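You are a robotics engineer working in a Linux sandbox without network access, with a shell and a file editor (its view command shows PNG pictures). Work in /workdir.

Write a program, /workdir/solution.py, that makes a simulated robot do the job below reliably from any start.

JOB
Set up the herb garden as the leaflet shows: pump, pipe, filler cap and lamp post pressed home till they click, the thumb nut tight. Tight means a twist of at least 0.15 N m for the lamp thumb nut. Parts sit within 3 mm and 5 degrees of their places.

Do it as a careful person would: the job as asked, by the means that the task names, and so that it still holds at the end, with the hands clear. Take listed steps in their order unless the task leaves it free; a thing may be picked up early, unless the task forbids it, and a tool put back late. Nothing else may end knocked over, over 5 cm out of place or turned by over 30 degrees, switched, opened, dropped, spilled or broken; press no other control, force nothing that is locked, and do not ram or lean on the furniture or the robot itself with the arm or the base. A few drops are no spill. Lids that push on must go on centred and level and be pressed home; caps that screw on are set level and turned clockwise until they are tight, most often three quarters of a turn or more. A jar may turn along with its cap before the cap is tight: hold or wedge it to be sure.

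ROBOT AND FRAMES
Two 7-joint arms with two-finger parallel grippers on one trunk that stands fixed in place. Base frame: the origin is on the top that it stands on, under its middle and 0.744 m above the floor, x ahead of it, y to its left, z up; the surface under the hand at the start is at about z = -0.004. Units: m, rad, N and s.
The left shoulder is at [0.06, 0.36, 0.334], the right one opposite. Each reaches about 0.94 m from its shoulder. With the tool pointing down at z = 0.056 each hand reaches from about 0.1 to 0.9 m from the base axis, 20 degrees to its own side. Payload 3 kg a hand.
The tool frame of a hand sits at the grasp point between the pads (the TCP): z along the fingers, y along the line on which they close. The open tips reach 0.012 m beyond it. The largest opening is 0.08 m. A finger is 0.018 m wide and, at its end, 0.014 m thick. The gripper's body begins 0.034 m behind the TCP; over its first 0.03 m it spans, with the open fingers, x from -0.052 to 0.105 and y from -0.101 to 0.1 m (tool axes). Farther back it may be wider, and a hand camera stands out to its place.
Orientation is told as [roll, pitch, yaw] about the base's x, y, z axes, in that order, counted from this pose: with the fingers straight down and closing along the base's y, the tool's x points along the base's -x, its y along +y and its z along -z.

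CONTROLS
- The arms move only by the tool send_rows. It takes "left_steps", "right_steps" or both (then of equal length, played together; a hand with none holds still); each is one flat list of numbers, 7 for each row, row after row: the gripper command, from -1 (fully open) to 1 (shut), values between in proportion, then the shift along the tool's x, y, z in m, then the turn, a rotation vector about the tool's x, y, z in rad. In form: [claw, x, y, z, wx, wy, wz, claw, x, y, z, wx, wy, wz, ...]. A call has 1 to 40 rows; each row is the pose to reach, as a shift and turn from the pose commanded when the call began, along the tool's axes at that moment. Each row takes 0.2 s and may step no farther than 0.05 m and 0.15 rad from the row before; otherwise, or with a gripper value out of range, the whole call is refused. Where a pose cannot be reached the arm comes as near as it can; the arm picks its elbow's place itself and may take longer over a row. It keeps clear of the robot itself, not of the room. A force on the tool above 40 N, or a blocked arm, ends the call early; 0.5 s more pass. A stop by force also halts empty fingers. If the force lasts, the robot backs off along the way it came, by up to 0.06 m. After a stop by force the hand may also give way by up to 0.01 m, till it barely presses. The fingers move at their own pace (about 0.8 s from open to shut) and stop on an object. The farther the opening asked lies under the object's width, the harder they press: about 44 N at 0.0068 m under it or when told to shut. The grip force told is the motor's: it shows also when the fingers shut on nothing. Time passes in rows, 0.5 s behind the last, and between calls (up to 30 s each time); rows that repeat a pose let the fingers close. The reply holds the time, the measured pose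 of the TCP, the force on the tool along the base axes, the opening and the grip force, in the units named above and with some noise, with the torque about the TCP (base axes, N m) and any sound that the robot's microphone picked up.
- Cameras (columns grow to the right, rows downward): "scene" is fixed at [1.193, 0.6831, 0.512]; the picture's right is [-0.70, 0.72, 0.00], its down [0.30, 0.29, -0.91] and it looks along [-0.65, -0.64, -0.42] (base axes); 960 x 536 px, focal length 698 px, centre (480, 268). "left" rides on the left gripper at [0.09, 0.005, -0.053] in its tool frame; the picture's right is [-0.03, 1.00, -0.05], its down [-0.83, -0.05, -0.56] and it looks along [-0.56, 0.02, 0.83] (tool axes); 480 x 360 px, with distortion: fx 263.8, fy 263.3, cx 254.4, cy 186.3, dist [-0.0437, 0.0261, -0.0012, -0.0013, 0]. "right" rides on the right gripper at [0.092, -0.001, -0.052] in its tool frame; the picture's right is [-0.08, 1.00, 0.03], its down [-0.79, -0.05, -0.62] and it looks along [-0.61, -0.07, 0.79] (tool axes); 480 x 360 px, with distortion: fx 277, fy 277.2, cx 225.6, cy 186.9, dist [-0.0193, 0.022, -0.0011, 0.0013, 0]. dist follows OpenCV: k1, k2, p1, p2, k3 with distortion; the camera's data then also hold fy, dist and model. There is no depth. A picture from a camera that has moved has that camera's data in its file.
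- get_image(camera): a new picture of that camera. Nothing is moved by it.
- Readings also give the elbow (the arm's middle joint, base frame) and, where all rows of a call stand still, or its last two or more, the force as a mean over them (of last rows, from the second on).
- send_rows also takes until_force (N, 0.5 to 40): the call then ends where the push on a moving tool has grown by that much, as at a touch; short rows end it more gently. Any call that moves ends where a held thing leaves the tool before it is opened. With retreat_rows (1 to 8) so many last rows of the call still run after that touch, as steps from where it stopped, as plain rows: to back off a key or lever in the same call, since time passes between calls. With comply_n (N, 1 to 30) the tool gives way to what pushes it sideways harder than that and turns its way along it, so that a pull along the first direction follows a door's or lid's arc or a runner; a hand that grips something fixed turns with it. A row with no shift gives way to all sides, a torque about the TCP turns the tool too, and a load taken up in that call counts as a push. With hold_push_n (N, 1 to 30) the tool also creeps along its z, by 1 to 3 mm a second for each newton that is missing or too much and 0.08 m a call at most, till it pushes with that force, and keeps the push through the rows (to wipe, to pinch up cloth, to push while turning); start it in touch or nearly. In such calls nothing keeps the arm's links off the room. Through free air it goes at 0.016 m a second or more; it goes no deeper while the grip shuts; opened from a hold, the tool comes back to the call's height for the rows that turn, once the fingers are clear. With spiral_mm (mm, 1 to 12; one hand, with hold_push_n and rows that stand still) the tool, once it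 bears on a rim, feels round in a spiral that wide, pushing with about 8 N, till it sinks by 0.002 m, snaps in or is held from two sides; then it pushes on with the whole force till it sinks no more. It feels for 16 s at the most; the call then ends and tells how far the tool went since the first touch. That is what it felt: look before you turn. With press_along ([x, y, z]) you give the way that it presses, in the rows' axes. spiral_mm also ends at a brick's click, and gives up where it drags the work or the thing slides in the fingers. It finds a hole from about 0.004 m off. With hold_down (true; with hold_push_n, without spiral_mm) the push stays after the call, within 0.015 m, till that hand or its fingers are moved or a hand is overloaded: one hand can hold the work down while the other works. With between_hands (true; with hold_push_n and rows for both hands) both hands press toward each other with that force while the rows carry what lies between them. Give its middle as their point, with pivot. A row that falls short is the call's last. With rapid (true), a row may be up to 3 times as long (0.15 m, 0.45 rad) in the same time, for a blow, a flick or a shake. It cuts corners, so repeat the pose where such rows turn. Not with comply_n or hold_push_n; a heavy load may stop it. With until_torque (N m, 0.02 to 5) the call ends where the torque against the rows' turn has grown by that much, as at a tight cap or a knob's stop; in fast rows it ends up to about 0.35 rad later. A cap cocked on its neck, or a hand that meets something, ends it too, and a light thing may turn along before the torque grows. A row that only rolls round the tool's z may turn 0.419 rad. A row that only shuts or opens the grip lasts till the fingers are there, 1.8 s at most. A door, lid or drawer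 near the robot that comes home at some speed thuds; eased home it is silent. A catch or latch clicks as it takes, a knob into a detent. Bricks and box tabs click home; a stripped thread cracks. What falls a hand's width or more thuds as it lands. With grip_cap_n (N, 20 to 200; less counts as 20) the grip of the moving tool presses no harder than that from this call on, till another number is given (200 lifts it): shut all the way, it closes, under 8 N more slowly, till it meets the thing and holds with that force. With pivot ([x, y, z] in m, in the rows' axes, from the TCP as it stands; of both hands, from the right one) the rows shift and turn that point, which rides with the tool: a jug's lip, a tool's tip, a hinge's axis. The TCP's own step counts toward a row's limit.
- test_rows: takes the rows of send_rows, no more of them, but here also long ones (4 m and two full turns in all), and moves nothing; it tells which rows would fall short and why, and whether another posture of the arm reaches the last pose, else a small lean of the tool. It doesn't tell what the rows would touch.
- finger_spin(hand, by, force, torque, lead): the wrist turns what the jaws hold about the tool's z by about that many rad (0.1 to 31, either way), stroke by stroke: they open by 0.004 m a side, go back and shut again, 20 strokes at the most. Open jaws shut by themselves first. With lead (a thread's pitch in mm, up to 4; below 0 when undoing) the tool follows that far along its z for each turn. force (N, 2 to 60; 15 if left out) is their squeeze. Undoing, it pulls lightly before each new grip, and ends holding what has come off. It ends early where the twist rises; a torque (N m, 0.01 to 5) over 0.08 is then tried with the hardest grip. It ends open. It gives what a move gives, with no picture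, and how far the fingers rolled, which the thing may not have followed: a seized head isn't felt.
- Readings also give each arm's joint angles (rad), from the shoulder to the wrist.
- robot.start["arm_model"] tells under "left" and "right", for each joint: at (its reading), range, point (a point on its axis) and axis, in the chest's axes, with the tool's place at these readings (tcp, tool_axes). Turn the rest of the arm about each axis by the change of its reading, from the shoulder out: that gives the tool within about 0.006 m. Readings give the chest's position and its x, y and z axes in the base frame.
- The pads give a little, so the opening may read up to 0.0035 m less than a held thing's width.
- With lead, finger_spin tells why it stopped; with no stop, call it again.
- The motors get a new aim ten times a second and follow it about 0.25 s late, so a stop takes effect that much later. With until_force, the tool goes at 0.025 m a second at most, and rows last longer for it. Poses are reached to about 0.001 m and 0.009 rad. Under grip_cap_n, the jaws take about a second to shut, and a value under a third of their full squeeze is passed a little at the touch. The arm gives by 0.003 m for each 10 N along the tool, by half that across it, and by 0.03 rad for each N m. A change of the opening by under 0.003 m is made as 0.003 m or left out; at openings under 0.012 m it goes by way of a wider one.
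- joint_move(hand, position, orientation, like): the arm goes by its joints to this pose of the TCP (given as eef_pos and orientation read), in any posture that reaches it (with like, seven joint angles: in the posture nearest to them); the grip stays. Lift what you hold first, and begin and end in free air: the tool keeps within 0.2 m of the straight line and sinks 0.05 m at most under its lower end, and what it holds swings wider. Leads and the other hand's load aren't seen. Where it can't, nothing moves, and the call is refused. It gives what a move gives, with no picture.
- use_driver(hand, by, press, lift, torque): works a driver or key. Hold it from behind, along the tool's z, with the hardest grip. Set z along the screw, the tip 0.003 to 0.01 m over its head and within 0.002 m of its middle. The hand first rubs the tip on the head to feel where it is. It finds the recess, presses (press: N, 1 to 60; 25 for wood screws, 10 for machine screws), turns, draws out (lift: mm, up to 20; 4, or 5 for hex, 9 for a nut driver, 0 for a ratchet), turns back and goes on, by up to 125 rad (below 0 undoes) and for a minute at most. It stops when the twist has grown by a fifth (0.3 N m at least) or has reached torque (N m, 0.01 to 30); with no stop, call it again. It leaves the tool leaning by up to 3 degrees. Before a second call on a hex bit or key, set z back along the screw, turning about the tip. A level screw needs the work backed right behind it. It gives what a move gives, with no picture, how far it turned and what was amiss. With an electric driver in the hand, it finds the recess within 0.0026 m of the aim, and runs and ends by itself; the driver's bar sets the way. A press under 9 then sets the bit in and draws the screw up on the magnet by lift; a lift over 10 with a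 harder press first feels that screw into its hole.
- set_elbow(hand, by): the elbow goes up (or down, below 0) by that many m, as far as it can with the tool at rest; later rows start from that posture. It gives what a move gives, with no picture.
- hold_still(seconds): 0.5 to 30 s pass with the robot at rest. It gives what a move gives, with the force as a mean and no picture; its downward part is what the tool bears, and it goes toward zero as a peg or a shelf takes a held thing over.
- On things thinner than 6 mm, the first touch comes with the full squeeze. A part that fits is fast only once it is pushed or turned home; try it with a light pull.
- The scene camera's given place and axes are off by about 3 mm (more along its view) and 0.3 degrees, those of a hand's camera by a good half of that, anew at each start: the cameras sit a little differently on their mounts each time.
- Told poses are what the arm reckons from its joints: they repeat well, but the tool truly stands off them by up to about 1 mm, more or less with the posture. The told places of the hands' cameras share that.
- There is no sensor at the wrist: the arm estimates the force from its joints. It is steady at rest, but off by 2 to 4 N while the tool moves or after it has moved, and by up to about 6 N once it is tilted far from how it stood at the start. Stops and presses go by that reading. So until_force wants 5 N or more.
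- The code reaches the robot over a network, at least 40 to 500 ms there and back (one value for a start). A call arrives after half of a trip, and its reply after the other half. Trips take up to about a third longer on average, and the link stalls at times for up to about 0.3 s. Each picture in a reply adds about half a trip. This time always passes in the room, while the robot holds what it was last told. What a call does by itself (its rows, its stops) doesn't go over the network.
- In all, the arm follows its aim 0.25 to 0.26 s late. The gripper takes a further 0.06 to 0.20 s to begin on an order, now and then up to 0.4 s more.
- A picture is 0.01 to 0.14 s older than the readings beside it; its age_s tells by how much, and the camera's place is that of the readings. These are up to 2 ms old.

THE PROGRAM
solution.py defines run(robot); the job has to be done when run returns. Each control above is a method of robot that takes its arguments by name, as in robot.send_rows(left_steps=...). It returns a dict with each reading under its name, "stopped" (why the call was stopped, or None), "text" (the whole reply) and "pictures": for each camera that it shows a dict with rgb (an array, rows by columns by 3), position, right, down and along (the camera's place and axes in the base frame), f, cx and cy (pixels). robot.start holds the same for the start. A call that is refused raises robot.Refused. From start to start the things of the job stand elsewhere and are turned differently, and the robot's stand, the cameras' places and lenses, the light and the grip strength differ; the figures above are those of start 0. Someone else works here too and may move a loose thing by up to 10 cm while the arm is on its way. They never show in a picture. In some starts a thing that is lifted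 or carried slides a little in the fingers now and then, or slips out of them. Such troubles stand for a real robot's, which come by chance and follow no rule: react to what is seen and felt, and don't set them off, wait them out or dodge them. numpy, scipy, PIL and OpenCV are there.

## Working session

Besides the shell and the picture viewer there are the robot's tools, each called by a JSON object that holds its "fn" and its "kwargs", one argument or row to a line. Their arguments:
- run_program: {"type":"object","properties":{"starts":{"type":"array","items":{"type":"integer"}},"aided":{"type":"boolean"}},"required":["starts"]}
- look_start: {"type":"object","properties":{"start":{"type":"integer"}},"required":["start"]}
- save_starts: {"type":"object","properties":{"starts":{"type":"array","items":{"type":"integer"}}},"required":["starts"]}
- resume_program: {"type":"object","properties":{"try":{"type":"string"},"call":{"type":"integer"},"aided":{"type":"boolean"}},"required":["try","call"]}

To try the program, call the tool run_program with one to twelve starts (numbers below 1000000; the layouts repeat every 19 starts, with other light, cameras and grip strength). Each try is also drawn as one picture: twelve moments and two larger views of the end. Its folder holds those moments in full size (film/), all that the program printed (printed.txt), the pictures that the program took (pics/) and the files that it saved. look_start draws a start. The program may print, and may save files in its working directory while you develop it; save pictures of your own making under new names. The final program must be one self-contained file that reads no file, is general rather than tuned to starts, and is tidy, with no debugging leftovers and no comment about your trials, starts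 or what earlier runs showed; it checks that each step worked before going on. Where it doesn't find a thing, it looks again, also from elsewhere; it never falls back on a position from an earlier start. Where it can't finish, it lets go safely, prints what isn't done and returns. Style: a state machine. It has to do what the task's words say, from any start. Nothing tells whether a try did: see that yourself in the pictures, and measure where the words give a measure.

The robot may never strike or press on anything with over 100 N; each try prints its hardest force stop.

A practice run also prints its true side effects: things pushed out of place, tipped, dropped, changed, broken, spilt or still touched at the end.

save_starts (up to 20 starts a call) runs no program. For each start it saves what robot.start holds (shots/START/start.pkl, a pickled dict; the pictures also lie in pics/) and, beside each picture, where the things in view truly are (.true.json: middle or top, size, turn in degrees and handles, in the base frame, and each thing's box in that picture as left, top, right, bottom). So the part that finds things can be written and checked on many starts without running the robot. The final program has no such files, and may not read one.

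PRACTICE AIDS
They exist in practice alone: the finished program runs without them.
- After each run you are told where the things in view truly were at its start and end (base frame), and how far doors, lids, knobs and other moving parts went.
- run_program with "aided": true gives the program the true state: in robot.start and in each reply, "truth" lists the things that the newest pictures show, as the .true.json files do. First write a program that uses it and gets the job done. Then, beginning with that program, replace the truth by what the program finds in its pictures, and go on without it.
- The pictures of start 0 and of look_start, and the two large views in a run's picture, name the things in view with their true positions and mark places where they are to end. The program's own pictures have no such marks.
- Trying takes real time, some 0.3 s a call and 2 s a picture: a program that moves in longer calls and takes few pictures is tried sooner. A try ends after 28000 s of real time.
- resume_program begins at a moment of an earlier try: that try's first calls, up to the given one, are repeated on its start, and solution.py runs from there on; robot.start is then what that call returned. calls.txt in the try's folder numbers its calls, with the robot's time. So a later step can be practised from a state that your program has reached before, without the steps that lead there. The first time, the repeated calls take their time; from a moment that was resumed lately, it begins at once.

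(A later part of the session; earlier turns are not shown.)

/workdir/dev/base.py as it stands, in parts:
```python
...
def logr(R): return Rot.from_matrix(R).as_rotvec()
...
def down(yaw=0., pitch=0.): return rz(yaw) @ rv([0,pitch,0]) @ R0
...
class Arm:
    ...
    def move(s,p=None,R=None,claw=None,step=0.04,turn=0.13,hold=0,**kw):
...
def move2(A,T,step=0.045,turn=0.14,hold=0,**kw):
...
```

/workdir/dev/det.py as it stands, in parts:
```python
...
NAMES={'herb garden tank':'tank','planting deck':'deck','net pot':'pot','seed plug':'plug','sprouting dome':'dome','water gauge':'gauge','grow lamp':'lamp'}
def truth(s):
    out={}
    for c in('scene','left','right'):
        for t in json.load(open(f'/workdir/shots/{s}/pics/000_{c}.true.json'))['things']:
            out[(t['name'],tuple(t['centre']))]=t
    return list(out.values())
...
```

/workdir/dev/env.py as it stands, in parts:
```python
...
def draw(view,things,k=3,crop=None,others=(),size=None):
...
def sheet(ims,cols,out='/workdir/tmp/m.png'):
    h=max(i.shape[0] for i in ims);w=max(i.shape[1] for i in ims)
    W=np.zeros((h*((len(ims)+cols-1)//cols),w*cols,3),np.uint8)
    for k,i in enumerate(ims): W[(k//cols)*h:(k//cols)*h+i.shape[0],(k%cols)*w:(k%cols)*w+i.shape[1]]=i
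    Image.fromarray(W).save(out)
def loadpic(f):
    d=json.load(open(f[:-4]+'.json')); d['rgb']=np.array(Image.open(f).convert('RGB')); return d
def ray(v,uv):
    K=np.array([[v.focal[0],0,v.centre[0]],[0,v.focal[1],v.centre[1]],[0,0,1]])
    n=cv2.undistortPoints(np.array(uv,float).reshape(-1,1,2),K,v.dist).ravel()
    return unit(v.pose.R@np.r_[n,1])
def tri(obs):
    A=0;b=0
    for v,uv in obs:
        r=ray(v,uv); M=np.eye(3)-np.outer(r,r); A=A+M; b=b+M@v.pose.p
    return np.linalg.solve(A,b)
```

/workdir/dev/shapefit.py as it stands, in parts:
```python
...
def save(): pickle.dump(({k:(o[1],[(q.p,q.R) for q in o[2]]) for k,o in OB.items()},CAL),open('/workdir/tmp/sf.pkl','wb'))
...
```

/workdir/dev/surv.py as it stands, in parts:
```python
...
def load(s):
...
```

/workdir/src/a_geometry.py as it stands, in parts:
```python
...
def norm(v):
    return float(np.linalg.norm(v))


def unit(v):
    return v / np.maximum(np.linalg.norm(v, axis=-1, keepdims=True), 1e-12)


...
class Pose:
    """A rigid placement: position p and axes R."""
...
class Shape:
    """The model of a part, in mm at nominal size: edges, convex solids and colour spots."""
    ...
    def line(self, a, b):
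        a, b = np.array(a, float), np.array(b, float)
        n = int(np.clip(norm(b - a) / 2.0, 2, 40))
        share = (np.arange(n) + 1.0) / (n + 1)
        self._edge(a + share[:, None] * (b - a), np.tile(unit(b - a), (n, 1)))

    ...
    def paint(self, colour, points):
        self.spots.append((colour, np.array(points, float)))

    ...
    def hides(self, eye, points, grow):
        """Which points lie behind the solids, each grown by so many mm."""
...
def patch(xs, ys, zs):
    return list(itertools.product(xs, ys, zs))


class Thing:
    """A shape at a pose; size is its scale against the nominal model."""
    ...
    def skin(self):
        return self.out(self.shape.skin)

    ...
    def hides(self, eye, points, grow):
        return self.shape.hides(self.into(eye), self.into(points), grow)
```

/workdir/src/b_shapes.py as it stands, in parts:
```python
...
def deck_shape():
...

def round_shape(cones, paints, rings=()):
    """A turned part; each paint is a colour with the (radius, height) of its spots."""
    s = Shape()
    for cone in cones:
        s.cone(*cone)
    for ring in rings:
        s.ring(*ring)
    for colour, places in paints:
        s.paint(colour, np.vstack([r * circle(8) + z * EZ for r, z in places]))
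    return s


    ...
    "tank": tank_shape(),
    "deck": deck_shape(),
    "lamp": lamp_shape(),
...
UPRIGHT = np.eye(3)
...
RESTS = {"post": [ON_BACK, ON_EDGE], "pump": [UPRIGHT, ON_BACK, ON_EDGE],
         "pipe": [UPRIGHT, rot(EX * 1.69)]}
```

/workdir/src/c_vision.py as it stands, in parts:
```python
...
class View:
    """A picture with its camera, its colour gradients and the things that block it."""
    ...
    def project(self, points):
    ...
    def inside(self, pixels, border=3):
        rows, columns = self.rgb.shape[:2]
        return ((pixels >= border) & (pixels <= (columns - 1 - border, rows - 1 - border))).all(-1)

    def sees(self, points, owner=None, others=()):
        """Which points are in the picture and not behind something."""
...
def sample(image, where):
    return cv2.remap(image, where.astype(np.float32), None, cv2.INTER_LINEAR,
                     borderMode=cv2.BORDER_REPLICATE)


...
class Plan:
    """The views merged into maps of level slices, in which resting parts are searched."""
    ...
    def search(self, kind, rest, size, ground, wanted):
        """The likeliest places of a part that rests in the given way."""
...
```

```bash
cd /workdir && cat > tmp/t.py <<'E'
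import sys; sys.path.insert(0,'/workdir/dev')
from env import *
V={n:View(loadpic(f'runs/002_start0/pics/{n:03d}_left.png')) for n in (6,9,11,13,15,18,20,22,24,27)}
def onz(v,uv,z): r=ray(v,uv); return v.pose.p+r*(z-v.pose.p[2])/r[2]
b=tri([(V[6],(399,71)),(V[27],(374,118)),(V[15],(361,11))]); a=onz(V[22],(98,113),-0.004); b=onz(V[27],(374,118),-0.004);print(a,b,norm(a-b))
c=tri([(V[6],(430,310)),(V[13],(382,290))]); print(c, norm(c-b), math.degrees(math.atan2(b[0]-c[0],c[2]-b[2])))
res=[]
for lean in np.arange(16,30,2.):
  for L in np.arange(280,320,4):
      W=400
      s=Shape(); l=math.radians(lean); c=[(-W/2,0,2),(W/2,0,2),(W/2,L*math.sin(l),2+L*math.cos(l)),(-W/2,L*math.sin(l),2+L*math.cos(l))]
      for p,q in zip(c,c[1:]+c[:1]): s.line(p,q)
      t=Thing('leaflet',Pose(np.r_[((a+b)/2)[:2],-0.004],rot(EZ*math.atan2(*(a-b)[1::-1]))),norm(a-b)/.4,s); s.skin=np.array(c,float)
      f=fit(t,list(V.values()),[.01,.01,.002,0,0,.03,0.02],6*MM); res.append((f.score,lean,L,f.size,f.pose.p,f.pose.yaw,f))
res.sort(key=lambda r:-r[0])
for r in res[:6]: print(r[:-1])
sheet([draw(V[n],[res[0][-1]],1) for n in (6,9,13,15,20,27)],3)
E
python3 tmp/t.py
```

```text
[ 0.2884  0.2292 -0.004 ] [ 0.2758 -0.1949 -0.004 ] 0.42435991524133265
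[ 0.1283 -0.1869  0.2635] 0.30552932298627494 28.8730086056407
(0.3791963900515929, np.float64(28.0), np.int64(284), np.float64(1.0578191493563838), array([ 0.2823,  0.0175, -0.0068]), 1.5396550886303884)
(0.37733032747709805, np.float64(28.0), np.int64(312), np.float64(1.0505913968114615), array([ 0.2824,  0.0174, -0.0067]), 1.5395542096611856)
(0.37077680622296905, np.float64(28.0), np.int64(292), np.float64(1.0490980105278402), array([ 0.2823,  0.0174, -0.0069]), 1.5395876442852554)
(0.3606651831379727, np.float64(28.0), np.int64(280), np.float64(1.0514268788194598), array([ 0.2823,  0.0174, -0.0069]), 1.5395987617349411)
(0.35850214808352276, np.float64(26.0), np.int64(284), np.float64(1.0527610605402873), array([ 0.2822,  0.0177, -0.0071]), 1.5396472605684106)
(0.3570263601238503, np.float64(28.0), np.int64(304), np.float64(1.0508918081897927), array([ 0.2823,  0.0175, -0.0069]), 1.539535591236247)
```

View /workdir/tmp/m.png

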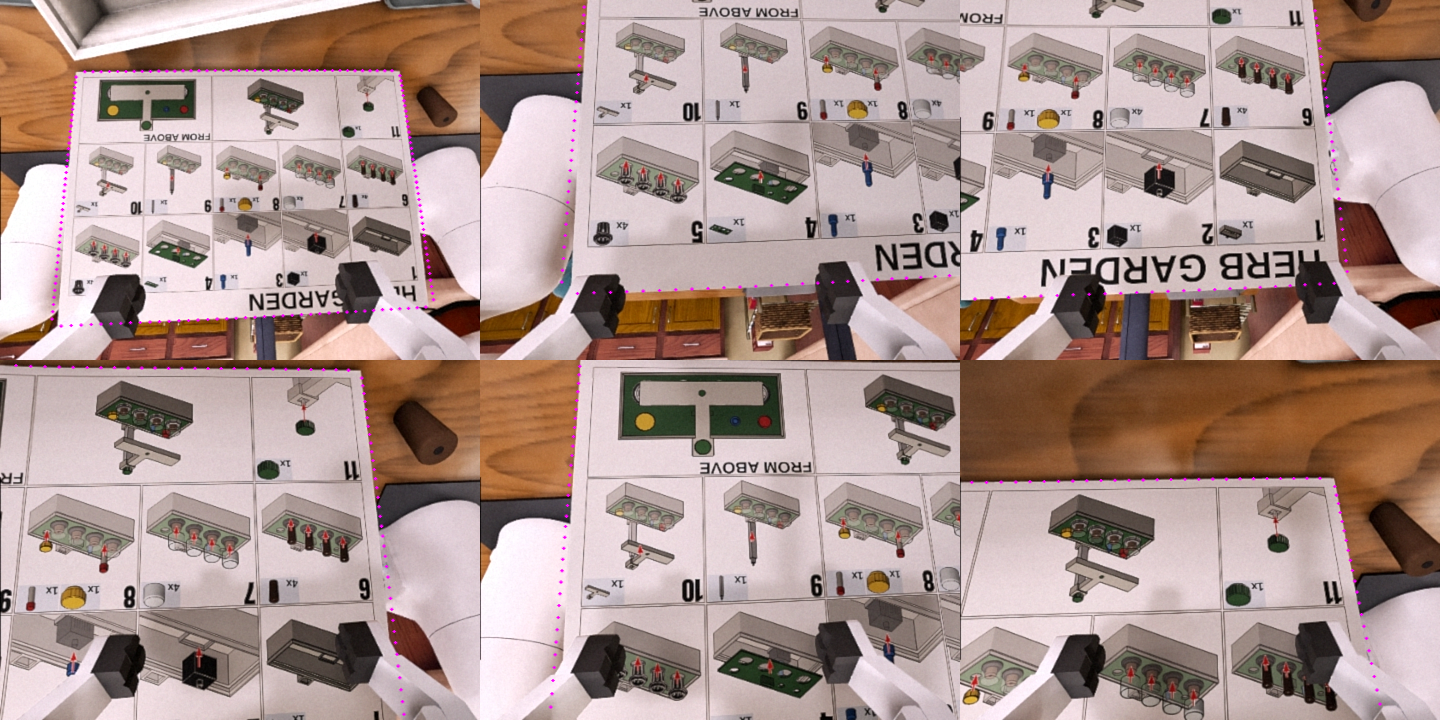

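```bash
cd /workdir && python3 - <<'E'
s=open('src/b_shapes.py').read()
s=s.replace('''def round_shape(''','''def leaflet_shape():
    """The leaflet leans back toward +y from its lower edge, over a foot plate."""
    s = Shape()
    half, depth, height, foot = 210.0, 152.0, 265.0, 195.0
    corners = [(-half, 0, 1), (half, 0, 1), (half, depth, height), (-half, depth, height)]
    for a, b in zip(corners, corners[1:] + corners[:1]):
        s.line(a, b)
    across, shares = np.linspace(-half, half, 43), np.linspace(0, 1, 32)
    s.skin = np.array([(x, depth * k, height * k) for x in across for k in shares]
                      + patch((-half, half), foot * shares, [5.0]))
    s.solids.append((np.array([EX, -EX, EY, -EZ, unit(np.array([0, -height, depth]))]),
                     np.array([half, half, depth, 0, 0])))
    s.paint("white", [(x, depth * 0.03, height * 0.03) for x in across[1:-1:2]])
    return s


def round_shape(''')
s=s.replace('''    "deck": deck_shape(),''','''    "leaflet": leaflet_shape(),
    "deck": deck_shape(),''')
open('src/b_shapes.py','w').write(s)
E
cat > dev/det2.py <<'E'
import sys; sys.path.insert(0,'/workdir/dev')
from det import *
COUNT={"leaflet":1,"deck":1,"lamp":1,"post":1,"pump":1,"pipe":1,"pot":4,"plug":4,"dome":4,"cap":1,"gauge":1,"nut":1,"stand":1}
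def overlap(a,b):
    if {a.kind,b.kind}=={'gauge','stand'}: return False
    for t,u in((a,b),(b,a)):
        p=t.skin(); p=p[::max(1,len(p)//40)]; p=0.7*p+0.3*t.middle; p[:,2]=-0.02
        if u.hides(u.middle+3*EZ,p,0).mean()>0.3: return True
    return False
def survey(views):
    P=Plan(views,(0.12,-0.72),(0.92,0.70))
    tank=max((t for size in(0.94,0.98,1.02,1.06) for g in (-0.012,0.0) for t in P.search('tank',UPRIGHT,size,g,1)),key=lambda t:t.score)
    for reach in (12,5): tank=fit(tank,views,[.02,.02,.02,0,0,.1,.05],reach*MM)
    size,table=tank.size,tank.pose.p[2]
    C=[]
    for kind,n in COUNT.items():
        for rest in RESTS.get(kind,[UPRIGHT]):
            for t in P.search(kind,rest,1.0 if kind=='leaflet' else size,table+(0 if kind=='leaflet' else .003),n+2):
                if t.score<0.1: continue
                f=fit(t,views,[.01,.01,.002,0,0,.1,0.05*(kind=='leaflet')],(15 if kind=='leaflet' else 5)*MM,[tank]); f.s0=t.score; C.append(f)
    got=[tank]; rej=[]
    for t in sorted(C,key=lambda t:-t.score):
        if sum(g.kind==t.kind for g in got)<COUNT[t.kind] and not any(overlap(t,g) for g in got): got.append(t)
        else: t.over=any(overlap(t,g) for g in got); rej.append(t)
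    return got,rej
if __name__=='__main__':
  for s in map(int,sys.argv[1:]):
    views,st,info=load(s); T=truth(s); t0=time.time(); got,rej=survey(views); tank=got[0]
    tt=[t for t in T if 'tank' in t['name']][0]
    print(f'== {s} {time.time()-t0:.0f}s size {tank.size:.3f}/{tt["size"][0]/.28:.3f} table {tank.pose.p[2]:.4f}/{tt["foot_top_z"][0]}',end=' ')
    E=[]
    for t in T:
        k=NAMES.get(t['name']); c=[g for g in got if g.kind==k]
        if c: E.append(min((g.middle-t['centre'] for g in c),key=norm)*1e3)
    E=np.array(E); print('err mean',E.mean(0).round(1),'max',abs(E).max(0).round(1),'leaf',[round(g.size,3) for g in got if g.kind=='leaflet'])
    print('  ',' '.join(f"{k}:{min([g.score for g in got if g.kind==k]+[1])*100:.0f}{'' if sum(g.kind==k for g in got)==n else '!!'}/{max([g.score for g in rej if g.kind==k and not g.over]+[0])*100:.0f}/{max([g.score for g in rej if g.kind==k and g.over]+[0])*100:.0f}" for k,n in COUNT.items()))
    pickle.dump([(g.kind,g.pose.p,g.pose.R,g.size,g.score) for g in got],open(f'/workdir/tmp/got{s}.pkl','wb'))
E
(OMP_NUM_THREADS=1 python3 dev/det2.py 0 1 2 3 4 5 6 7 8 9 > tmp/a.txt &  OMP_NUM_THREADS=1 python3 dev/det2.py 10 11 12 13 14 15 16 17 18 > tmp/b.txt; wait); cat tmp/a.txt tmp/b.txt | sed 's/np.float64//'
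```

```text
== 0 22s size 1.052/1.050 table -0.0044/-0.004 err mean [ 0.7 -1.2 -0.3] max [18.5 26.8  3. ] leaf [(1.003)]
   leaflet:90/0/84 deck:91/0/49 lamp:86/0/48 post:71/0/67 pump:62/0/50 pipe:65/0/10 pot:76/0/20 plug:18/0/23 dome:74/0/19 cap:76/0/0 gauge:66/0/0 nut:64/0/30 stand:86/17/0
== 1 20s size 1.046/1.050 table 0.0000/-0.003 err mean [ 0.5 -0.2  0.5] max [1.2 1.6 3. ] leaf [(0.999)]
   leaflet:91/0/58 deck:91/0/57 lamp:84/0/38 post:67/0/44 pump:64/0/53 pipe:59/0/35 pot:72/0/27 plug:72/0/11 dome:72/0/33 cap:80/0/33 gauge:64/23/0 nut:74/0/29 stand:84/0/0
== 2 21s size 0.948/0.950 table -0.0058/-0.006 err mean [-0.9  0.3 -0.4] max [1.4 1.2 1.7] leaf [(1.005)]
   leaflet:89/0/83 deck:89/0/50 lamp:80/0/40 post:76/0/63 pump:75/0/62 pipe:55/0/26 pot:77/0/24 plug:72/17/27 dome:76/0/27 cap:83/0/40 gauge:55/0/0 nut:68/0/31 stand:62/20/0
== 3 21s size 0.984/0.982 table -0.0062/-0.005 err mean [-0.6 -0.7 -0.7] max [1.4 1.6 3. ] leaf [(0.996)]
   leaflet:86/0/76 deck:85/0/49 lamp:80/0/38 post:64/0/55 pump:69/0/56 pipe:52/0/28 pot:73/0/30 plug:72/12/24 dome:71/0/27 cap:80/0/24 gauge:72/19/0 nut:66/0/26 stand:86/0/0
== 4 20s size 0.931/0.929 table -0.0069/-0.006 err mean [-0.2 -0.2 -0.8] max [0.9 0.7 2.6] leaf [(1.001)]
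   leaflet:88/0/56 deck:89/0/47 lamp:79/0/44 post:73/0/53 pump:73/0/56 pipe:25/21/17 pot:72/0/26 plug:66/15/13 dome:75/0/31 cap:81/0/36 gauge:68/0/0 nut:72/0/27 stand:85/26/0
== 5 20s size 0.992/0.993 table -0.0068/-0.006 err mean [ 0.5  0.  -0.1] max [1.5 0.8 1.8] leaf [(1.006)]
   leaflet:87/0/63 deck:88/0/48 lamp:86/0/51 post:67/0/46 pump:72/0/65 pipe:40/18/21 pot:78/0/28 plug:76/27/0 dome:77/0/32 cap:79/0/42 gauge:69/21/0 nut:72/0/24 stand:85/0/0
== 6 22s size 0.939/0.939 table -0.0089/-0.01 err mean [-1.8 -0.6  0.6] max [2.6 1.5 1.5] leaf [(0.999)]
   leaflet:85/0/62 deck:82/0/31 lamp:79/0/43 post:68/0/57 pump:66/0/57 pipe:44/0/27 pot:68/0/23 plug:71/24/0 dome:64/0/34 cap:64/0/0 gauge:67/0/0 nut:70/0/24 stand:78/16/0
== 7 20s size 0.930/0.932 table -0.0092/-0.009 err mean [-1.1 -0.5 -0.4] max [2.  1.4 1.1] leaf [(0.999)]
   leaflet:87/0/56 deck:87/0/48 lamp:76/0/40 post:64/0/51 pump:71/0/67 pipe:47/0/32 pot:73/0/24 plug:67/13/19 dome:74/0/22 cap:81/0/40 gauge:62/9/0 nut:77/0/23 stand:81/18/0
== 8 20s size 0.977/0.979 table -0.0074/-0.008 err mean [-0.9  0.9 -0.8] max [2.6 2.  2.5] leaf [(0.992)]
   leaflet:89/0/69 deck:95/0/52 lamp:81/0/37 post:67/0/57 pump:64/0/47 pipe:50/0/30 pot:80/0/24 plug:73/22/0 dome:66/0/36 cap:84/0/33 gauge:67/0/31 nut:66/0/24 stand:79/0/0
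== 9 19s size 0.981/0.979 table -0.0024/-0.001 err mean [ 0.3 -0.4 -0.8] max [1.5 0.8 2. ] leaf [(1.002)]
   leaflet:92/0/51 deck:87/0/50 lamp:79/0/43 post:64/0/53 pump:67/0/56 pipe:50/0/29 pot:70/0/30 plug:68/11/11 dome:77/0/33 cap:83/0/40 gauge:65/0/0 nut:70/0/20 stand:82/16/0
== 10 22s size 1.045/1.046 table -0.0014/-0.002 err mean [-0.5 -0.8 -0. ] max [0.9 1.7 1.4] leaf [(0.999)]
   leaflet:93/0/68 deck:96/0/52 lamp:79/0/50 post:72/0/60 pump:50/0/45 pipe:55/13/33 pot:80/0/29 plug:81/5/37 dome:78/0/29 cap:87/0/12 gauge:72/26/0 nut:74/0/22 stand:70/22/0
== 11 20s size 0.972/0.971 table -0.0006/-0.001 err mean [-1.7 -0.1 -0.1] max [2.8 0.9 1.1] leaf [(1.001)]
   leaflet:90/0/59 deck:87/0/48 lamp:82/0/57 post:67/0/55 pump:69/0/54 pipe:59/0/30 pot:74/0/24 plug:77/0/19 dome:69/0/33 cap:88/0/31 gauge:59/0/0 nut:78/0/21 stand:85/16/36
== 12 22s size 1.020/1.021 table -0.0071/-0.007 err mean [-0.1  0.1 -0.7] max [0.9 0.8 1.7] leaf [(1.001)]
   leaflet:82/0/70 deck:94/0/60 lamp:80/0/38 post:68/0/58 pump:64/0/57 pipe:47/0/29 pot:68/0/23 plug:68/10/0 dome:73/0/38 cap:84/0/31 gauge:74/0/0 nut:77/0/15 stand:80/0/0
== 13 20s size 0.978/0.979 table -0.0017/-0.001 err mean [-1.1 -0.9 -0.8] max [1.9 1.4 2.3] leaf [(1.004)]
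   leaflet:94/0/59 deck:89/0/52 lamp:84/0/53 post:69/0/55 pump:64/0/63 pipe:57/0/32 pot:76/0/24 plug:72/16/10 dome:63/0/32 cap:83/0/35 gauge:70/0/0 nut:74/0/22 stand:89/45/0
== 14 20s size 1.025/1.043 table 0.0038/-0.003 err mean [-0.3 -0.5  0.5] max [1.8 3.8 5.9] leaf [(1.003)]
   leaflet:90/0/63 deck:73/0/44 lamp:72/0/35 post:65/0/60 pump:65/0/61 pipe:59/5/30 pot:73/0/26 plug:44/21/22 dome:69/0/31 cap:87/0/25 gauge:67/0/0 nut:74/0/23 stand:87/14/0
== 15 21s size 1.056/1.054 table -0.0054/-0.003 err mean [ 0.2  0.  -1.8] max [1.1 1.2 3. ] leaf [(1.005)]
   leaflet:89/0/62 deck:81/0/48 lamp:83/0/38 post:63/0/51 pump:71/0/59 pipe:60/0/8 pot:74/0/20 plug:74/17/14 dome:69/17/38 cap:42/0/17 gauge:67/0/0 nut:75/0/26 stand:78/30/13
== 16 21s size 0.961/0.961 table -0.0085/-0.008 err mean [-0.2 -0.9 -0.3] max [1.  1.4 1.8] leaf [(0.999)]
   leaflet:90/0/81 deck:88/0/49 lamp:83/0/49 post:66/0/44 pump:69/0/65 pipe:39/8/18 pot:73/0/29 plug:77/17/28 dome:74/0/27 cap:84/0/0 gauge:67/0/0 nut:67/0/22 stand:85/43/10
== 17 21s size 1.065/1.068 table -0.0018/-0.003 err mean [-0.5 -0.   0.4] max [1.3 0.9 1.7] leaf [(1.004)]
   leaflet:91/0/79 deck:95/0/60 lamp:87/0/57 post:72/0/59 pump:76/0/60 pipe:48/0/35 pot:77/0/26 plug:72/20/15 dome:72/0/35 cap:84/0/25 gauge:77/26/0 nut:74/0/24 stand:89/19/38
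== 18 19s size 0.943/1.000 table 0.0003/-0.003 err mean [-0.5 -1.1  0.7] max [7.5 2.2 4.8] leaf [(1.005)]
   leaflet:89/0/88 deck:43/0/32 lamp:40/0/26 post:52/0/43 pump:57/0/53 pipe:46/14/28 pot:58/0/32 plug:41/18/20 dome:56/0/27 cap:76/0/23 gauge:58/0/0 nut:68/0/24 stand:69/28/0
```

```bash
cd /workdir && cat > dev/crops.py <<'E'
import sys; sys.path.insert(0,'/workdir/dev')
from det import *
def loadgot(s):
    out=[]
    for k,p,R,size,sc in pickle.load(open(f'/workdir/tmp/got{s}.pkl','rb')):
        t=Thing(k,Pose(p,R),size); t.score=sc; out.append(t)
    return out
if __name__=='__main__':
  ims=[]
  for s in range(19):
    views,st,info=load(s); got=loadgot(s)
    for kind in sys.argv[1].split(','):
        t=[g for g in got if g.kind==kind][0]
        vs=sorted([v for v in views if v.sees(t.skin()[::5]).all()],key=lambda v:norm(v.pose.p-t.middle))
        for v in [vs[min(1,len(vs)-1)]]:
            im=draw(v,[t] if len(sys.argv)>2 else [t.at(Pose((9,9,9)))],3,crop=t.middle,size=(160,160)); cv2.putText(im,f'{s} {t.pose.tilt:.1f}',(2,14),0,.5,(255,255,255),1); ims.append(im)
  sheet(ims,12)
E
python3 dev/crops.py pump,pipe,cap,nut 1
```

```text
(no output)
```

View /workdir/tmp/m.png

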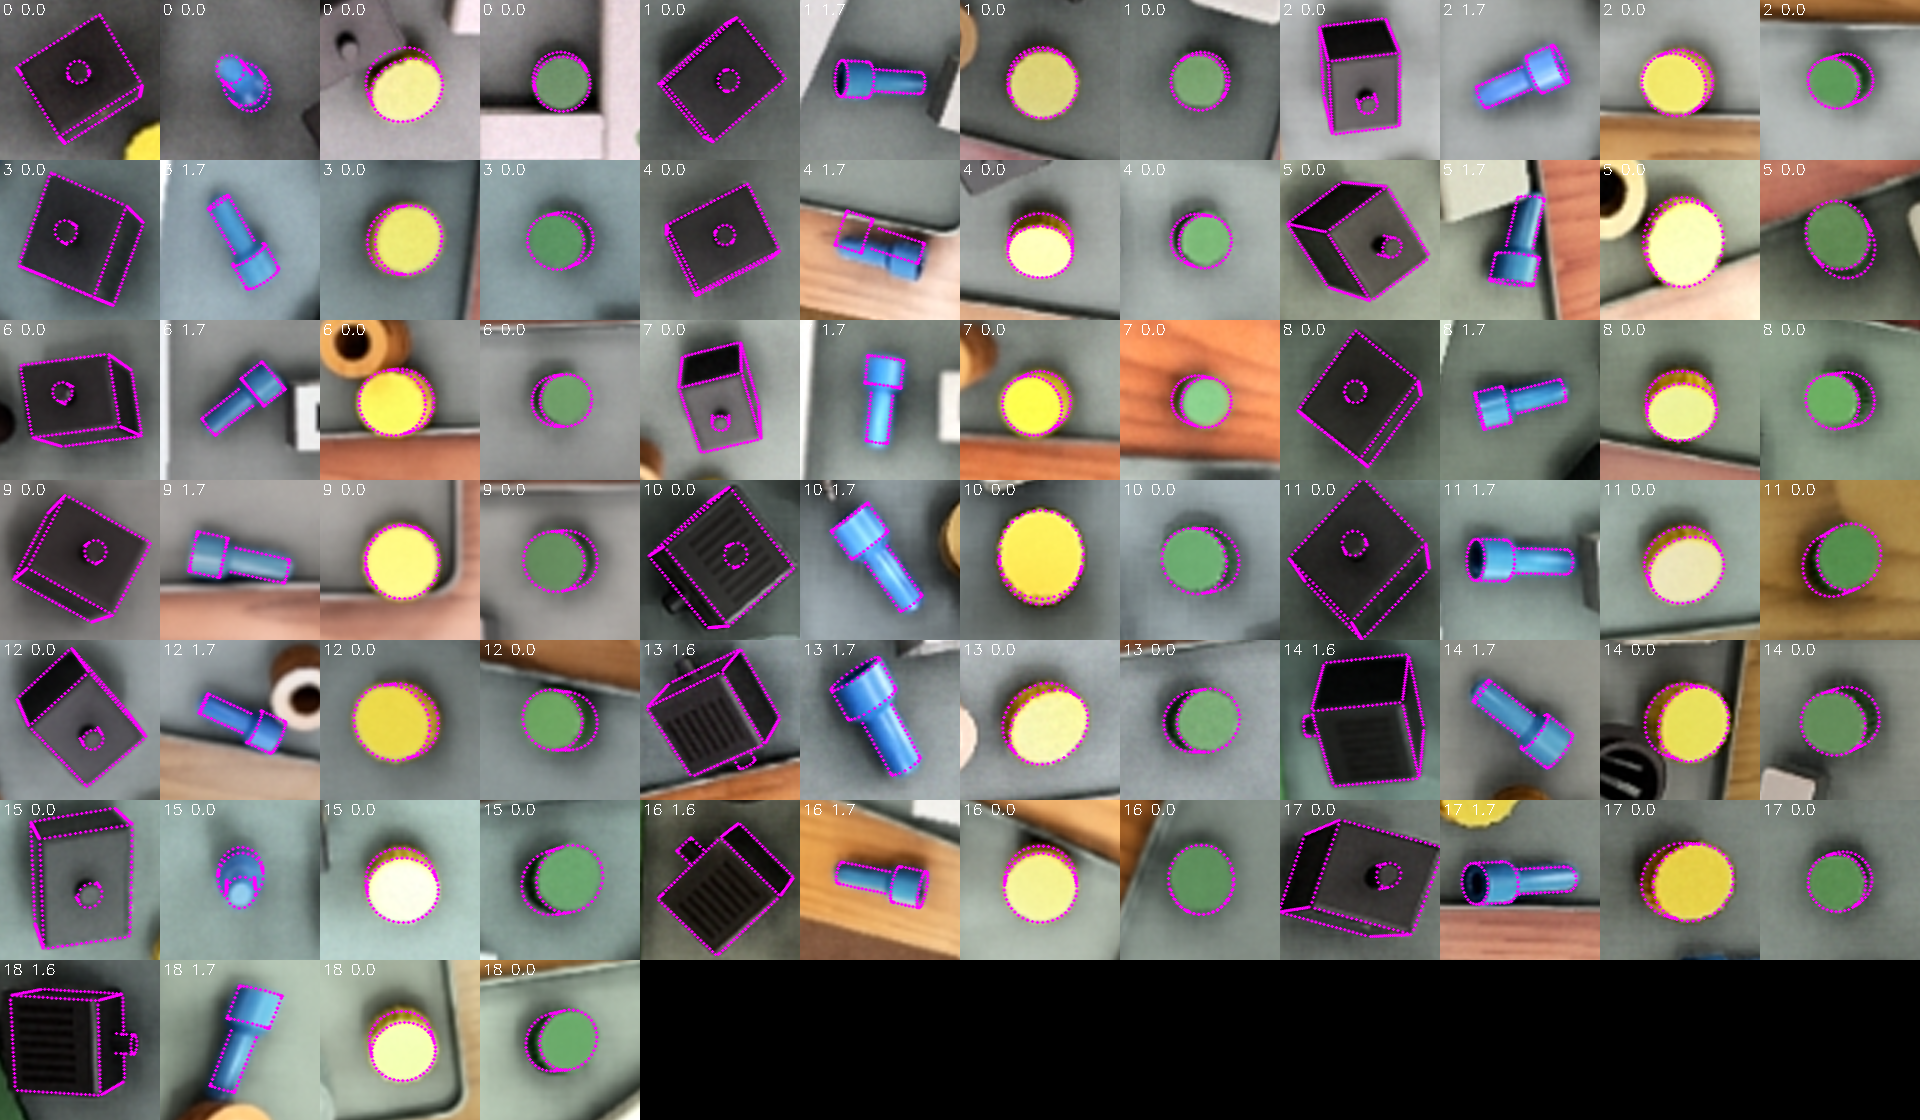

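```bash
cd /workdir && cat > tmp/t.py <<'E'
import sys; sys.path.insert(0,'/workdir/dev')
from crops import *
ims=[]
for s in (4,5,16,6):
    views,st,info=load(s); got=loadgot(s); t=[g for g in got if g.kind=='pipe'][0]
    for v in views[:5]:
        ims.append(draw(v,[t],4,crop=t.middle,size=(260,260)))
D=pickle.load(open('/workdir/runs/004_start0/views.pkl','rb')); t=[g for g in loadgot(0) if g.kind=='pump'][0]
for d in D[:4]:
    v=View(d['pic']); v.rgb=(255*(v.rgb/255.)**0.45).astype(np.uint8); ims.append(draw(v,[t.at(Pose((9,9,9)))],2,crop=t.middle,size=(260,260)))
sheet(ims,5)
E
python3 tmp/t.py
```

```text
(no output)
```

View /workdir/tmp/m.png

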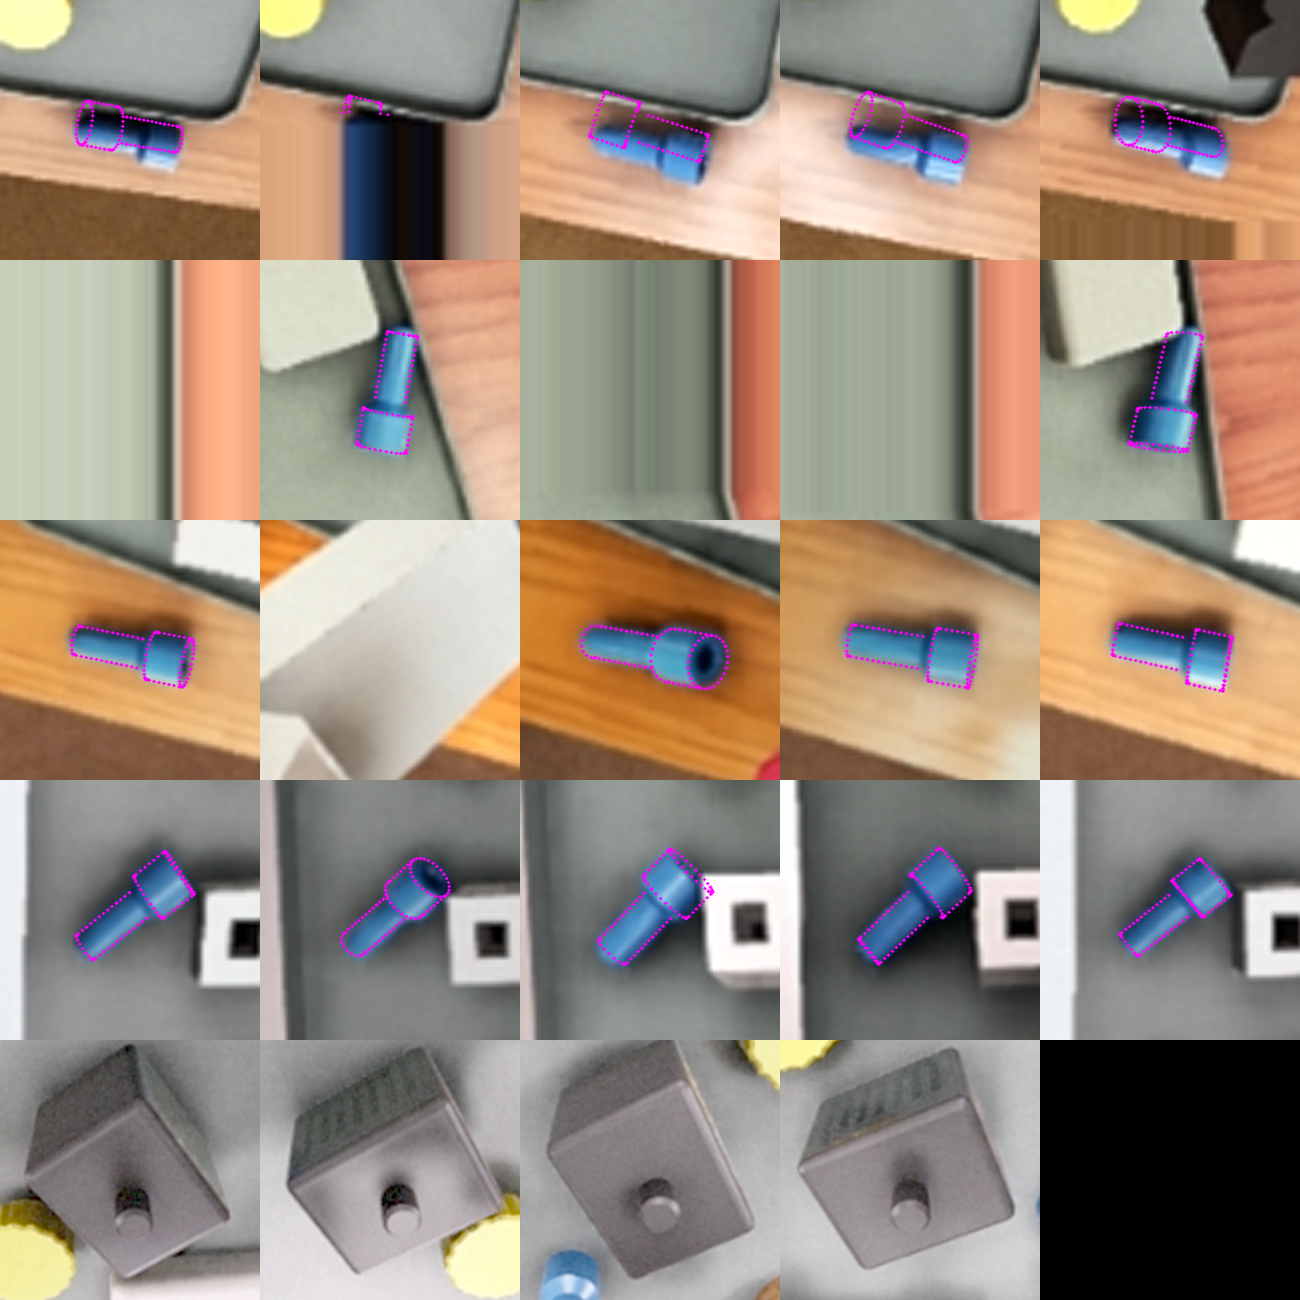

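```bash
cd /workdir && cat > tmp/t.py <<'E'
import sys; sys.path.insert(0,'/workdir/dev')
from crops import *
import warnings; warnings.simplefilter('ignore')
ims=[]
for s in range(19):
    views,st,info=load(s); T=truth(s); tt=[t for t in T if 'tank' in t['name']][0]; z=tt['foot_top_z'][0]+0.008
    xs=np.arange(0.15,0.92,.002); ys=np.arange(-.7,.7,.002); G=np.stack(np.meshgrid(xs,ys,[z],indexing='ij'),-1)[:,:,0]
    S=[]
    for v in views:
        w=v.project(G); im=sample(v.rgb,w).astype(np.float32)/v.white; ok=v.inside(w)&((w[...,1]<215)|(abs(w[...,0]-240)<70)); im[~ok]=np.nan; S.append(im)
    im=np.nan_to_num(np.nanmedian(S,0)).clip(0,255).astype(np.uint8); np.save(f'tmp/ortho{s}.npy',im)
    if s in(0,1,2,4,5,7,14,16,17): 
        im=im.copy(); cv2.putText(im,f'{s} {tt["size"][0]/.28:.2f}',(5,20),0,.6,(255,255,255),2); ims.append(im[:,30:670])
sheet(ims,3)
E
python3 tmp/t.py
```

```text
(no output)
```

View /workdir/tmp/m.png

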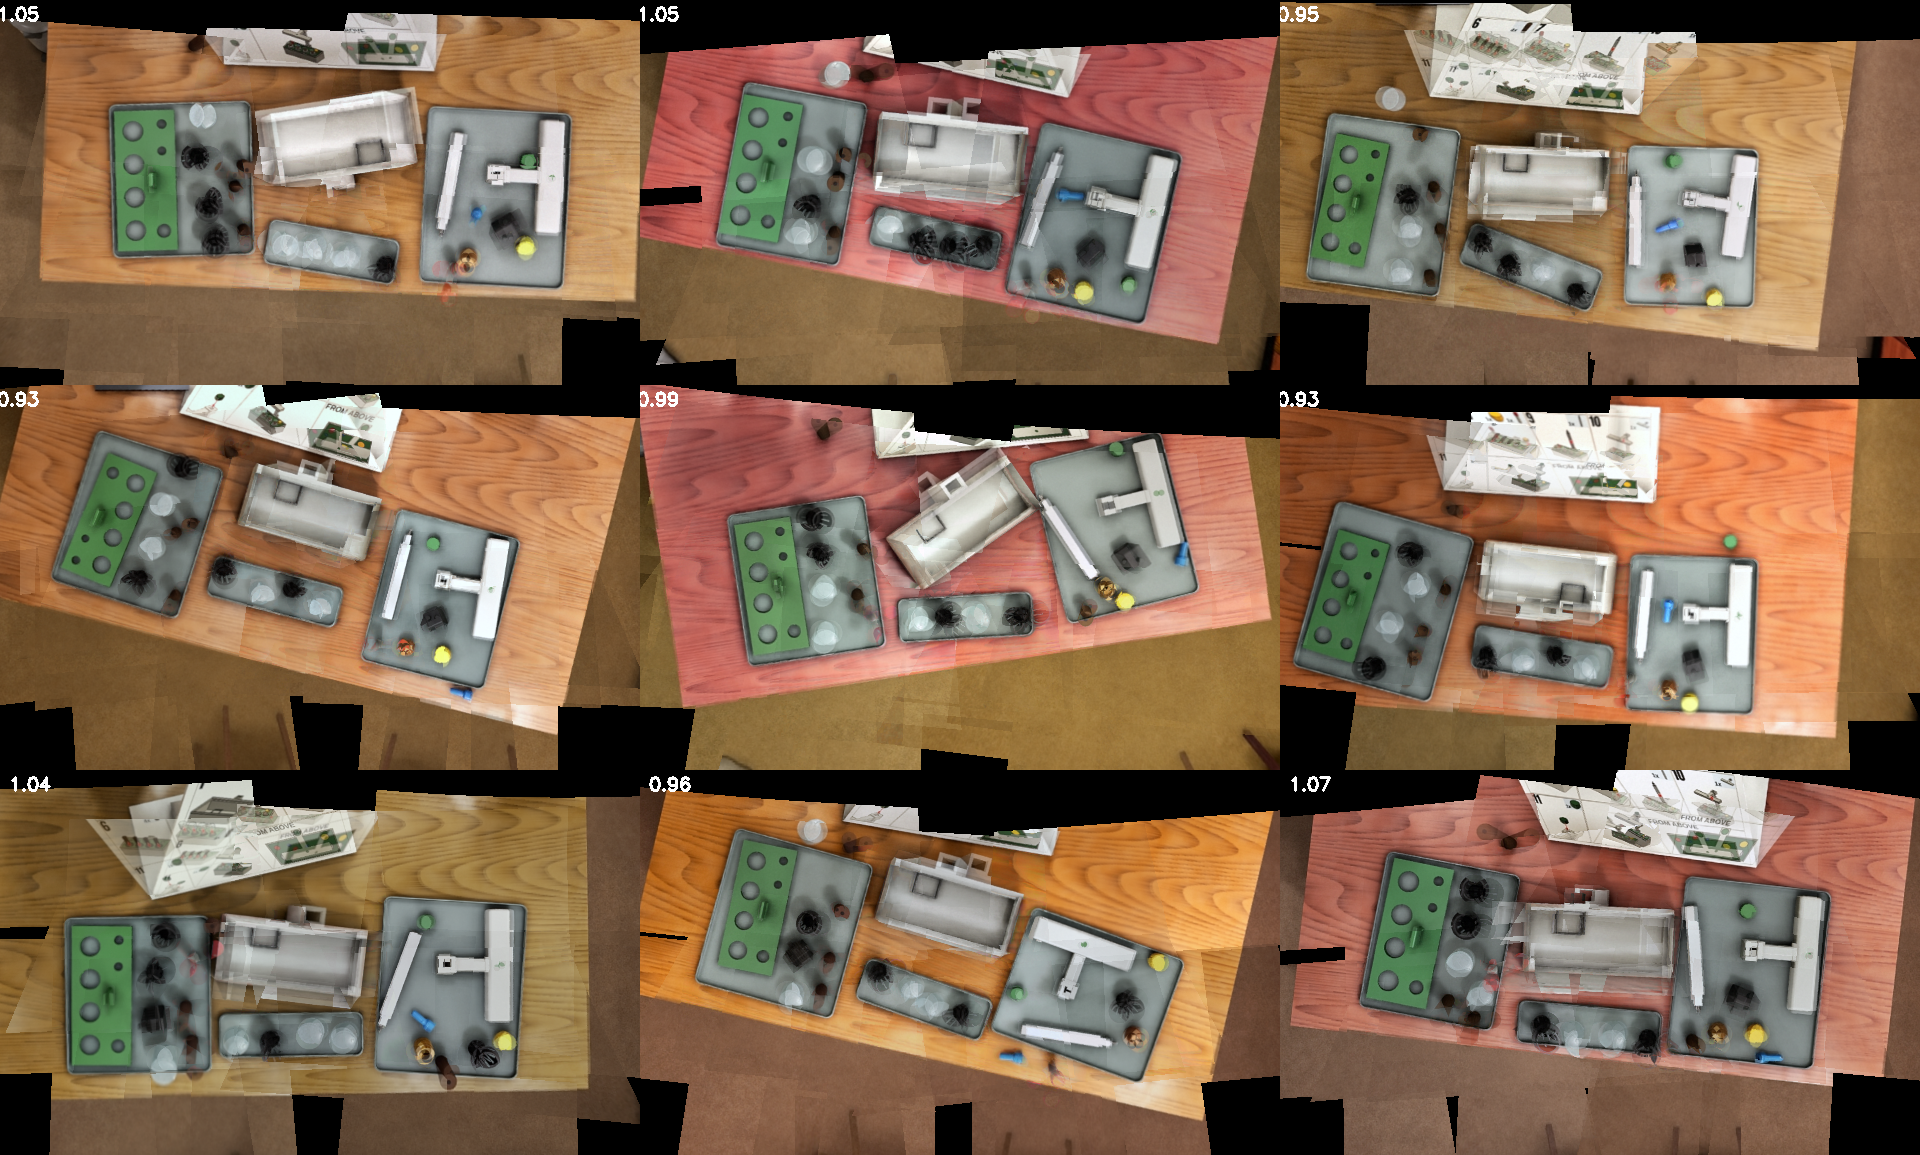

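```bash
cd /workdir && cat > dev/e4.py <<'E'
def run(robot):
    A={k:Arm(robot,k) for k in('left','right')}
    def show(r): print({k:v for k,v in r.items() if k!='pictures'})
    # near-base tests
    a=A['right']
    def test(p,R):
        d=np.r_[a.cR.T@(np.array(p)-a.cp), logr(a.cR.T@R)]
        return robot.test_rows(right_steps=[-1.]+[float(x) for x in d])
    show(test((0.5,-0.3,0.1),down(0,0)))
    for yaw,pitch in ((0.56,0),(0.56,0.25),(0.56,0.5),(2.1,0),(3.1,-0.4)):
        print(yaw,pitch,test((0.228,-0.254,0.05),down(yaw,pitch))['text'])
    print(test((0.5,-0.3,0.1),down(-2.6,0))['text'])
    print(test((0.86,-0.2,0.1),down(0,0))['text'])
    c=np.array([0.52,0.0,0.30]); s=math.sqrt(.5)
    RL=down(-math.pi/2,-math.pi/4); RR=down(math.pi/2,-math.pi/4)
    print(RL[:,2],RL[:,0],RR[:,2],RR[:,0])
    move2(A,{'left':((0.52,0.15,0.33),RL),'right':((0.52,-0.15,0.33),RR)},hold=1)
    r=A['left'].move(c,claw=0.5); print(A['left'].q,A['right'].q)
    for d in (0.12,0.08,0.06,0.05,0.04,0.034,0.03):
        r=a.move(c-RR[:,2]*d,claw=0.3,step=0.01); print(d,(a.p-c)@RR[:,2],r['stopped'],a.F,A['left'].r['left_contact_force'])
        if d in(0.06,0.034,0.03):
            print(r['text'][-300:]); robot.get_image(camera='scene')
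    robot.get_image(camera='left'); robot.get_image(camera='right')
    show(r)
E
cat dev/base.py dev/e4.py > solution.py
```

```text
(no output)
```

{"fn": "run_program", "kwargs": {
  "starts": [1],
  "aided": true
}}

```text
start 1: the program ran to its end; ended at 15 s after 22 calls; force stops 0; side effects: none; picture: runs/007_start1/film.png
truly, at the start (base frame, m): herb garden tank middle [0.443, -0.021, 0.039], turned 84.0 degrees; planting deck middle [0.485, -0.399, 0.016], turned -10.0 degrees; net pot middle [0.555, -0.297, 0.027], turned 43.0 degrees; seed plug middle [0.455, -0.23, 0.033]; sprouting dome middle [0.614, -0.317, 0.021], turned -177.0 degrees; net pot middle [0.629, -0.086, 0.027], turned 68.0 degrees; seed plug middle [0.612, -0.252, 0.033]; sprouting dome middle [0.594, -0.145, 0.021], turned -58.0 degrees; net pot middle [0.641, -0.024, 0.027], turned 29.0 degrees; seed plug middle [0.503, -0.243, 0.033]; sprouting dome middle [0.465, -0.294, 0.021], turned 172.0 degrees; net pot middle [0.637, 0.048, 0.027], turned -5.0 degrees; seed plug middle [0.301, -0.188, 0.029]; sprouting dome middle [0.301, -0.258, 0.017], turned -86.0 degrees; water gauge middle [0.716, 0.138, 0.04], turned 2.0 degrees; grow lamp middle [0.56, 0.33, 0.013], turned 167.0 degrees
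truly, at the end (base frame, m): herb garden tank middle [0.443, -0.021, 0.039], turned 84.0 degrees; planting deck middle [0.485, -0.399, 0.016], turned -10.0 degrees; net pot middle [0.555, -0.297, 0.027], turned 43.0 degrees; seed plug middle [0.455, -0.23, 0.033]; sprouting dome middle [0.614, -0.317, 0.021], turned -177.0 degrees; net pot middle [0.629, -0.086, 0.027], turned 68.0 degrees; seed plug middle [0.612, -0.252, 0.033]; sprouting dome middle [0.594, -0.145, 0.021], turned -58.0 degrees; net pot middle [0.641, -0.024, 0.027], turned 29.0 degrees; seed plug middle [0.503, -0.243, 0.033]; sprouting dome middle [0.465, -0.294, 0.021], turned 172.0 degrees; net pot middle [0.637, 0.048, 0.027], turned -5.0 degrees; seed plug middle [0.301, -0.188, 0.029]; sprouting dome middle [0.301, -0.258, 0.017], turned -86.0 degrees; water gauge middle [0.716, 0.138, 0.04], turned 2.0 degrees; grow lamp middle [0.56, 0.33, 0.013], turned 167.0 degrees
, [0.0, 1.0, 0.0], [0.0, 0.0, 1.0]], 'truth': [{'name': 'herb garden tank', 'centre': [0.443, -0.021, 0.039], 'size': [0.294, 0.166, 0.084], 'yaw': 84.0, 'tilt': 0, 'foot_top_z': [-0.003, 0.081]}, {'name': 'planting deck', 'centre': [0.485, -0.399, 0.016], 'size': [0.279, 0.119, 0.03], 'yaw': -10.0, 'tilt': 0, 'foot_top_z': [0.001, 0.031]}, {'name': 'net pot', 'centre': [0.555, -0.297, 0.027], 'size': [0.052, 0.05, 0.052], 'yaw': 43.0, 'tilt': 0, 'foot_top_z': [0.001, 0.054]}, {'name': 'seed plug', 'centre': [0.455, -0.23, 0.033], 'corners': [[0.447, -0.244, 0.064], [0.471, -0.229, 0.064], [0.463, -0.216, 0.064], [0.439, -0.231, 0.064]], 'top_z': 0.064}, {'name': 'sprouting dome', 'centre': [0.614, -0.317, 0.021], 'size': [0.049, 0.049, 0.039], 'yaw': -177.0, 'tilt': 0, 'foot_top_z': [0.001, 0.041]}, {'name': 'net pot', 'centre':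 [0.629, -0.086, 0.027], 'size': [0.052, 0.05, 0.052], 'yaw': 68.0, 'tilt': 0, 'foot_top_z': [0.001, 0.053]}, {'name': 'seed plug', 'centre': [0.612, -0.252, 0.033], 'corners': [[0.603, -0.266, 0.064], [0.628, -0.251, 0.064], [0.621, -0.239, 0.064], [0.596, -0.253, 0.064]], 'top_z': 0.064}, {'name': 'sprouting dome', 'centre': [0.594, -0.145, 0.021], 'size': [0.049, 0.049, 0.039], 'yaw': -58.0, 'tilt': 0, 'foot_top_z': [0.001, 0.041]}, {'name': 'net pot', 'centre': [0.641, -0.024, 0.027], 'size': [0.052, 0.05, 0.052], 'yaw': 29.0, 'tilt': 0, 'foot_top_z': [0.001, 0.053]}, {'name': 'seed plug', 'centre': [0.503, -0.243, 0.033], 'corners': [[0.496, -0.258, 0.064], [0.511, -0.257, 0.064], [0.509, -0.228, 0.064], [0.494, -0.229, 0.064]], 'top_z': 0.064}, {'name': 'sprouting dome', 'centre': [0.465, -0.294, 0.021], 'size': [0.049, 0.049, 0.039], 'yaw': 172.0, 'tilt': 0, 'foot_top_z': [0.001, 0.041]}, {'name': 'net pot', 'centre': [0.637, 0.048, 0.027], 'size': [0.052, 0.05, 0.052], 'yaw': -5.0, 'tilt': 0, 'foot_top_z': [0.001, 0.053]}, {'name': 'seed plug', 'centre': [0.301, -0.188, 0.029], 'corners': [[0.286, -0.194, 0.059], [0.315, -0.195, 0.059], [0.315, -0.181, 0.059], [0.287, -0.18, 0.059]], 'top_z': 0.059}, {'name': 'sprouting dome', 'centre': [0.301, -0.258, 0.017], 'size': [0.049, 0.049, 0.039], 'yaw': -86.0, 'tilt': 0, 'foot_top_z': [-0.003, 0.037]}, {'name': 'water gauge', 'centre': [0.716, 0.138, 0.04], 'size': [0.026, 0.026, 0.078], 'yaw': 2.0, 'tilt': 0, 'foot_top_z': [0.001, 0.079]}, {'name': 'grow lamp', 'centre': [0.56, 0.33, 0.013], 'size': [0.224, 0.148, 0.022], 'yaw': 167.0, 'tilt': 0, 'foot_top_z': [0.001, 0.024]}]}
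```

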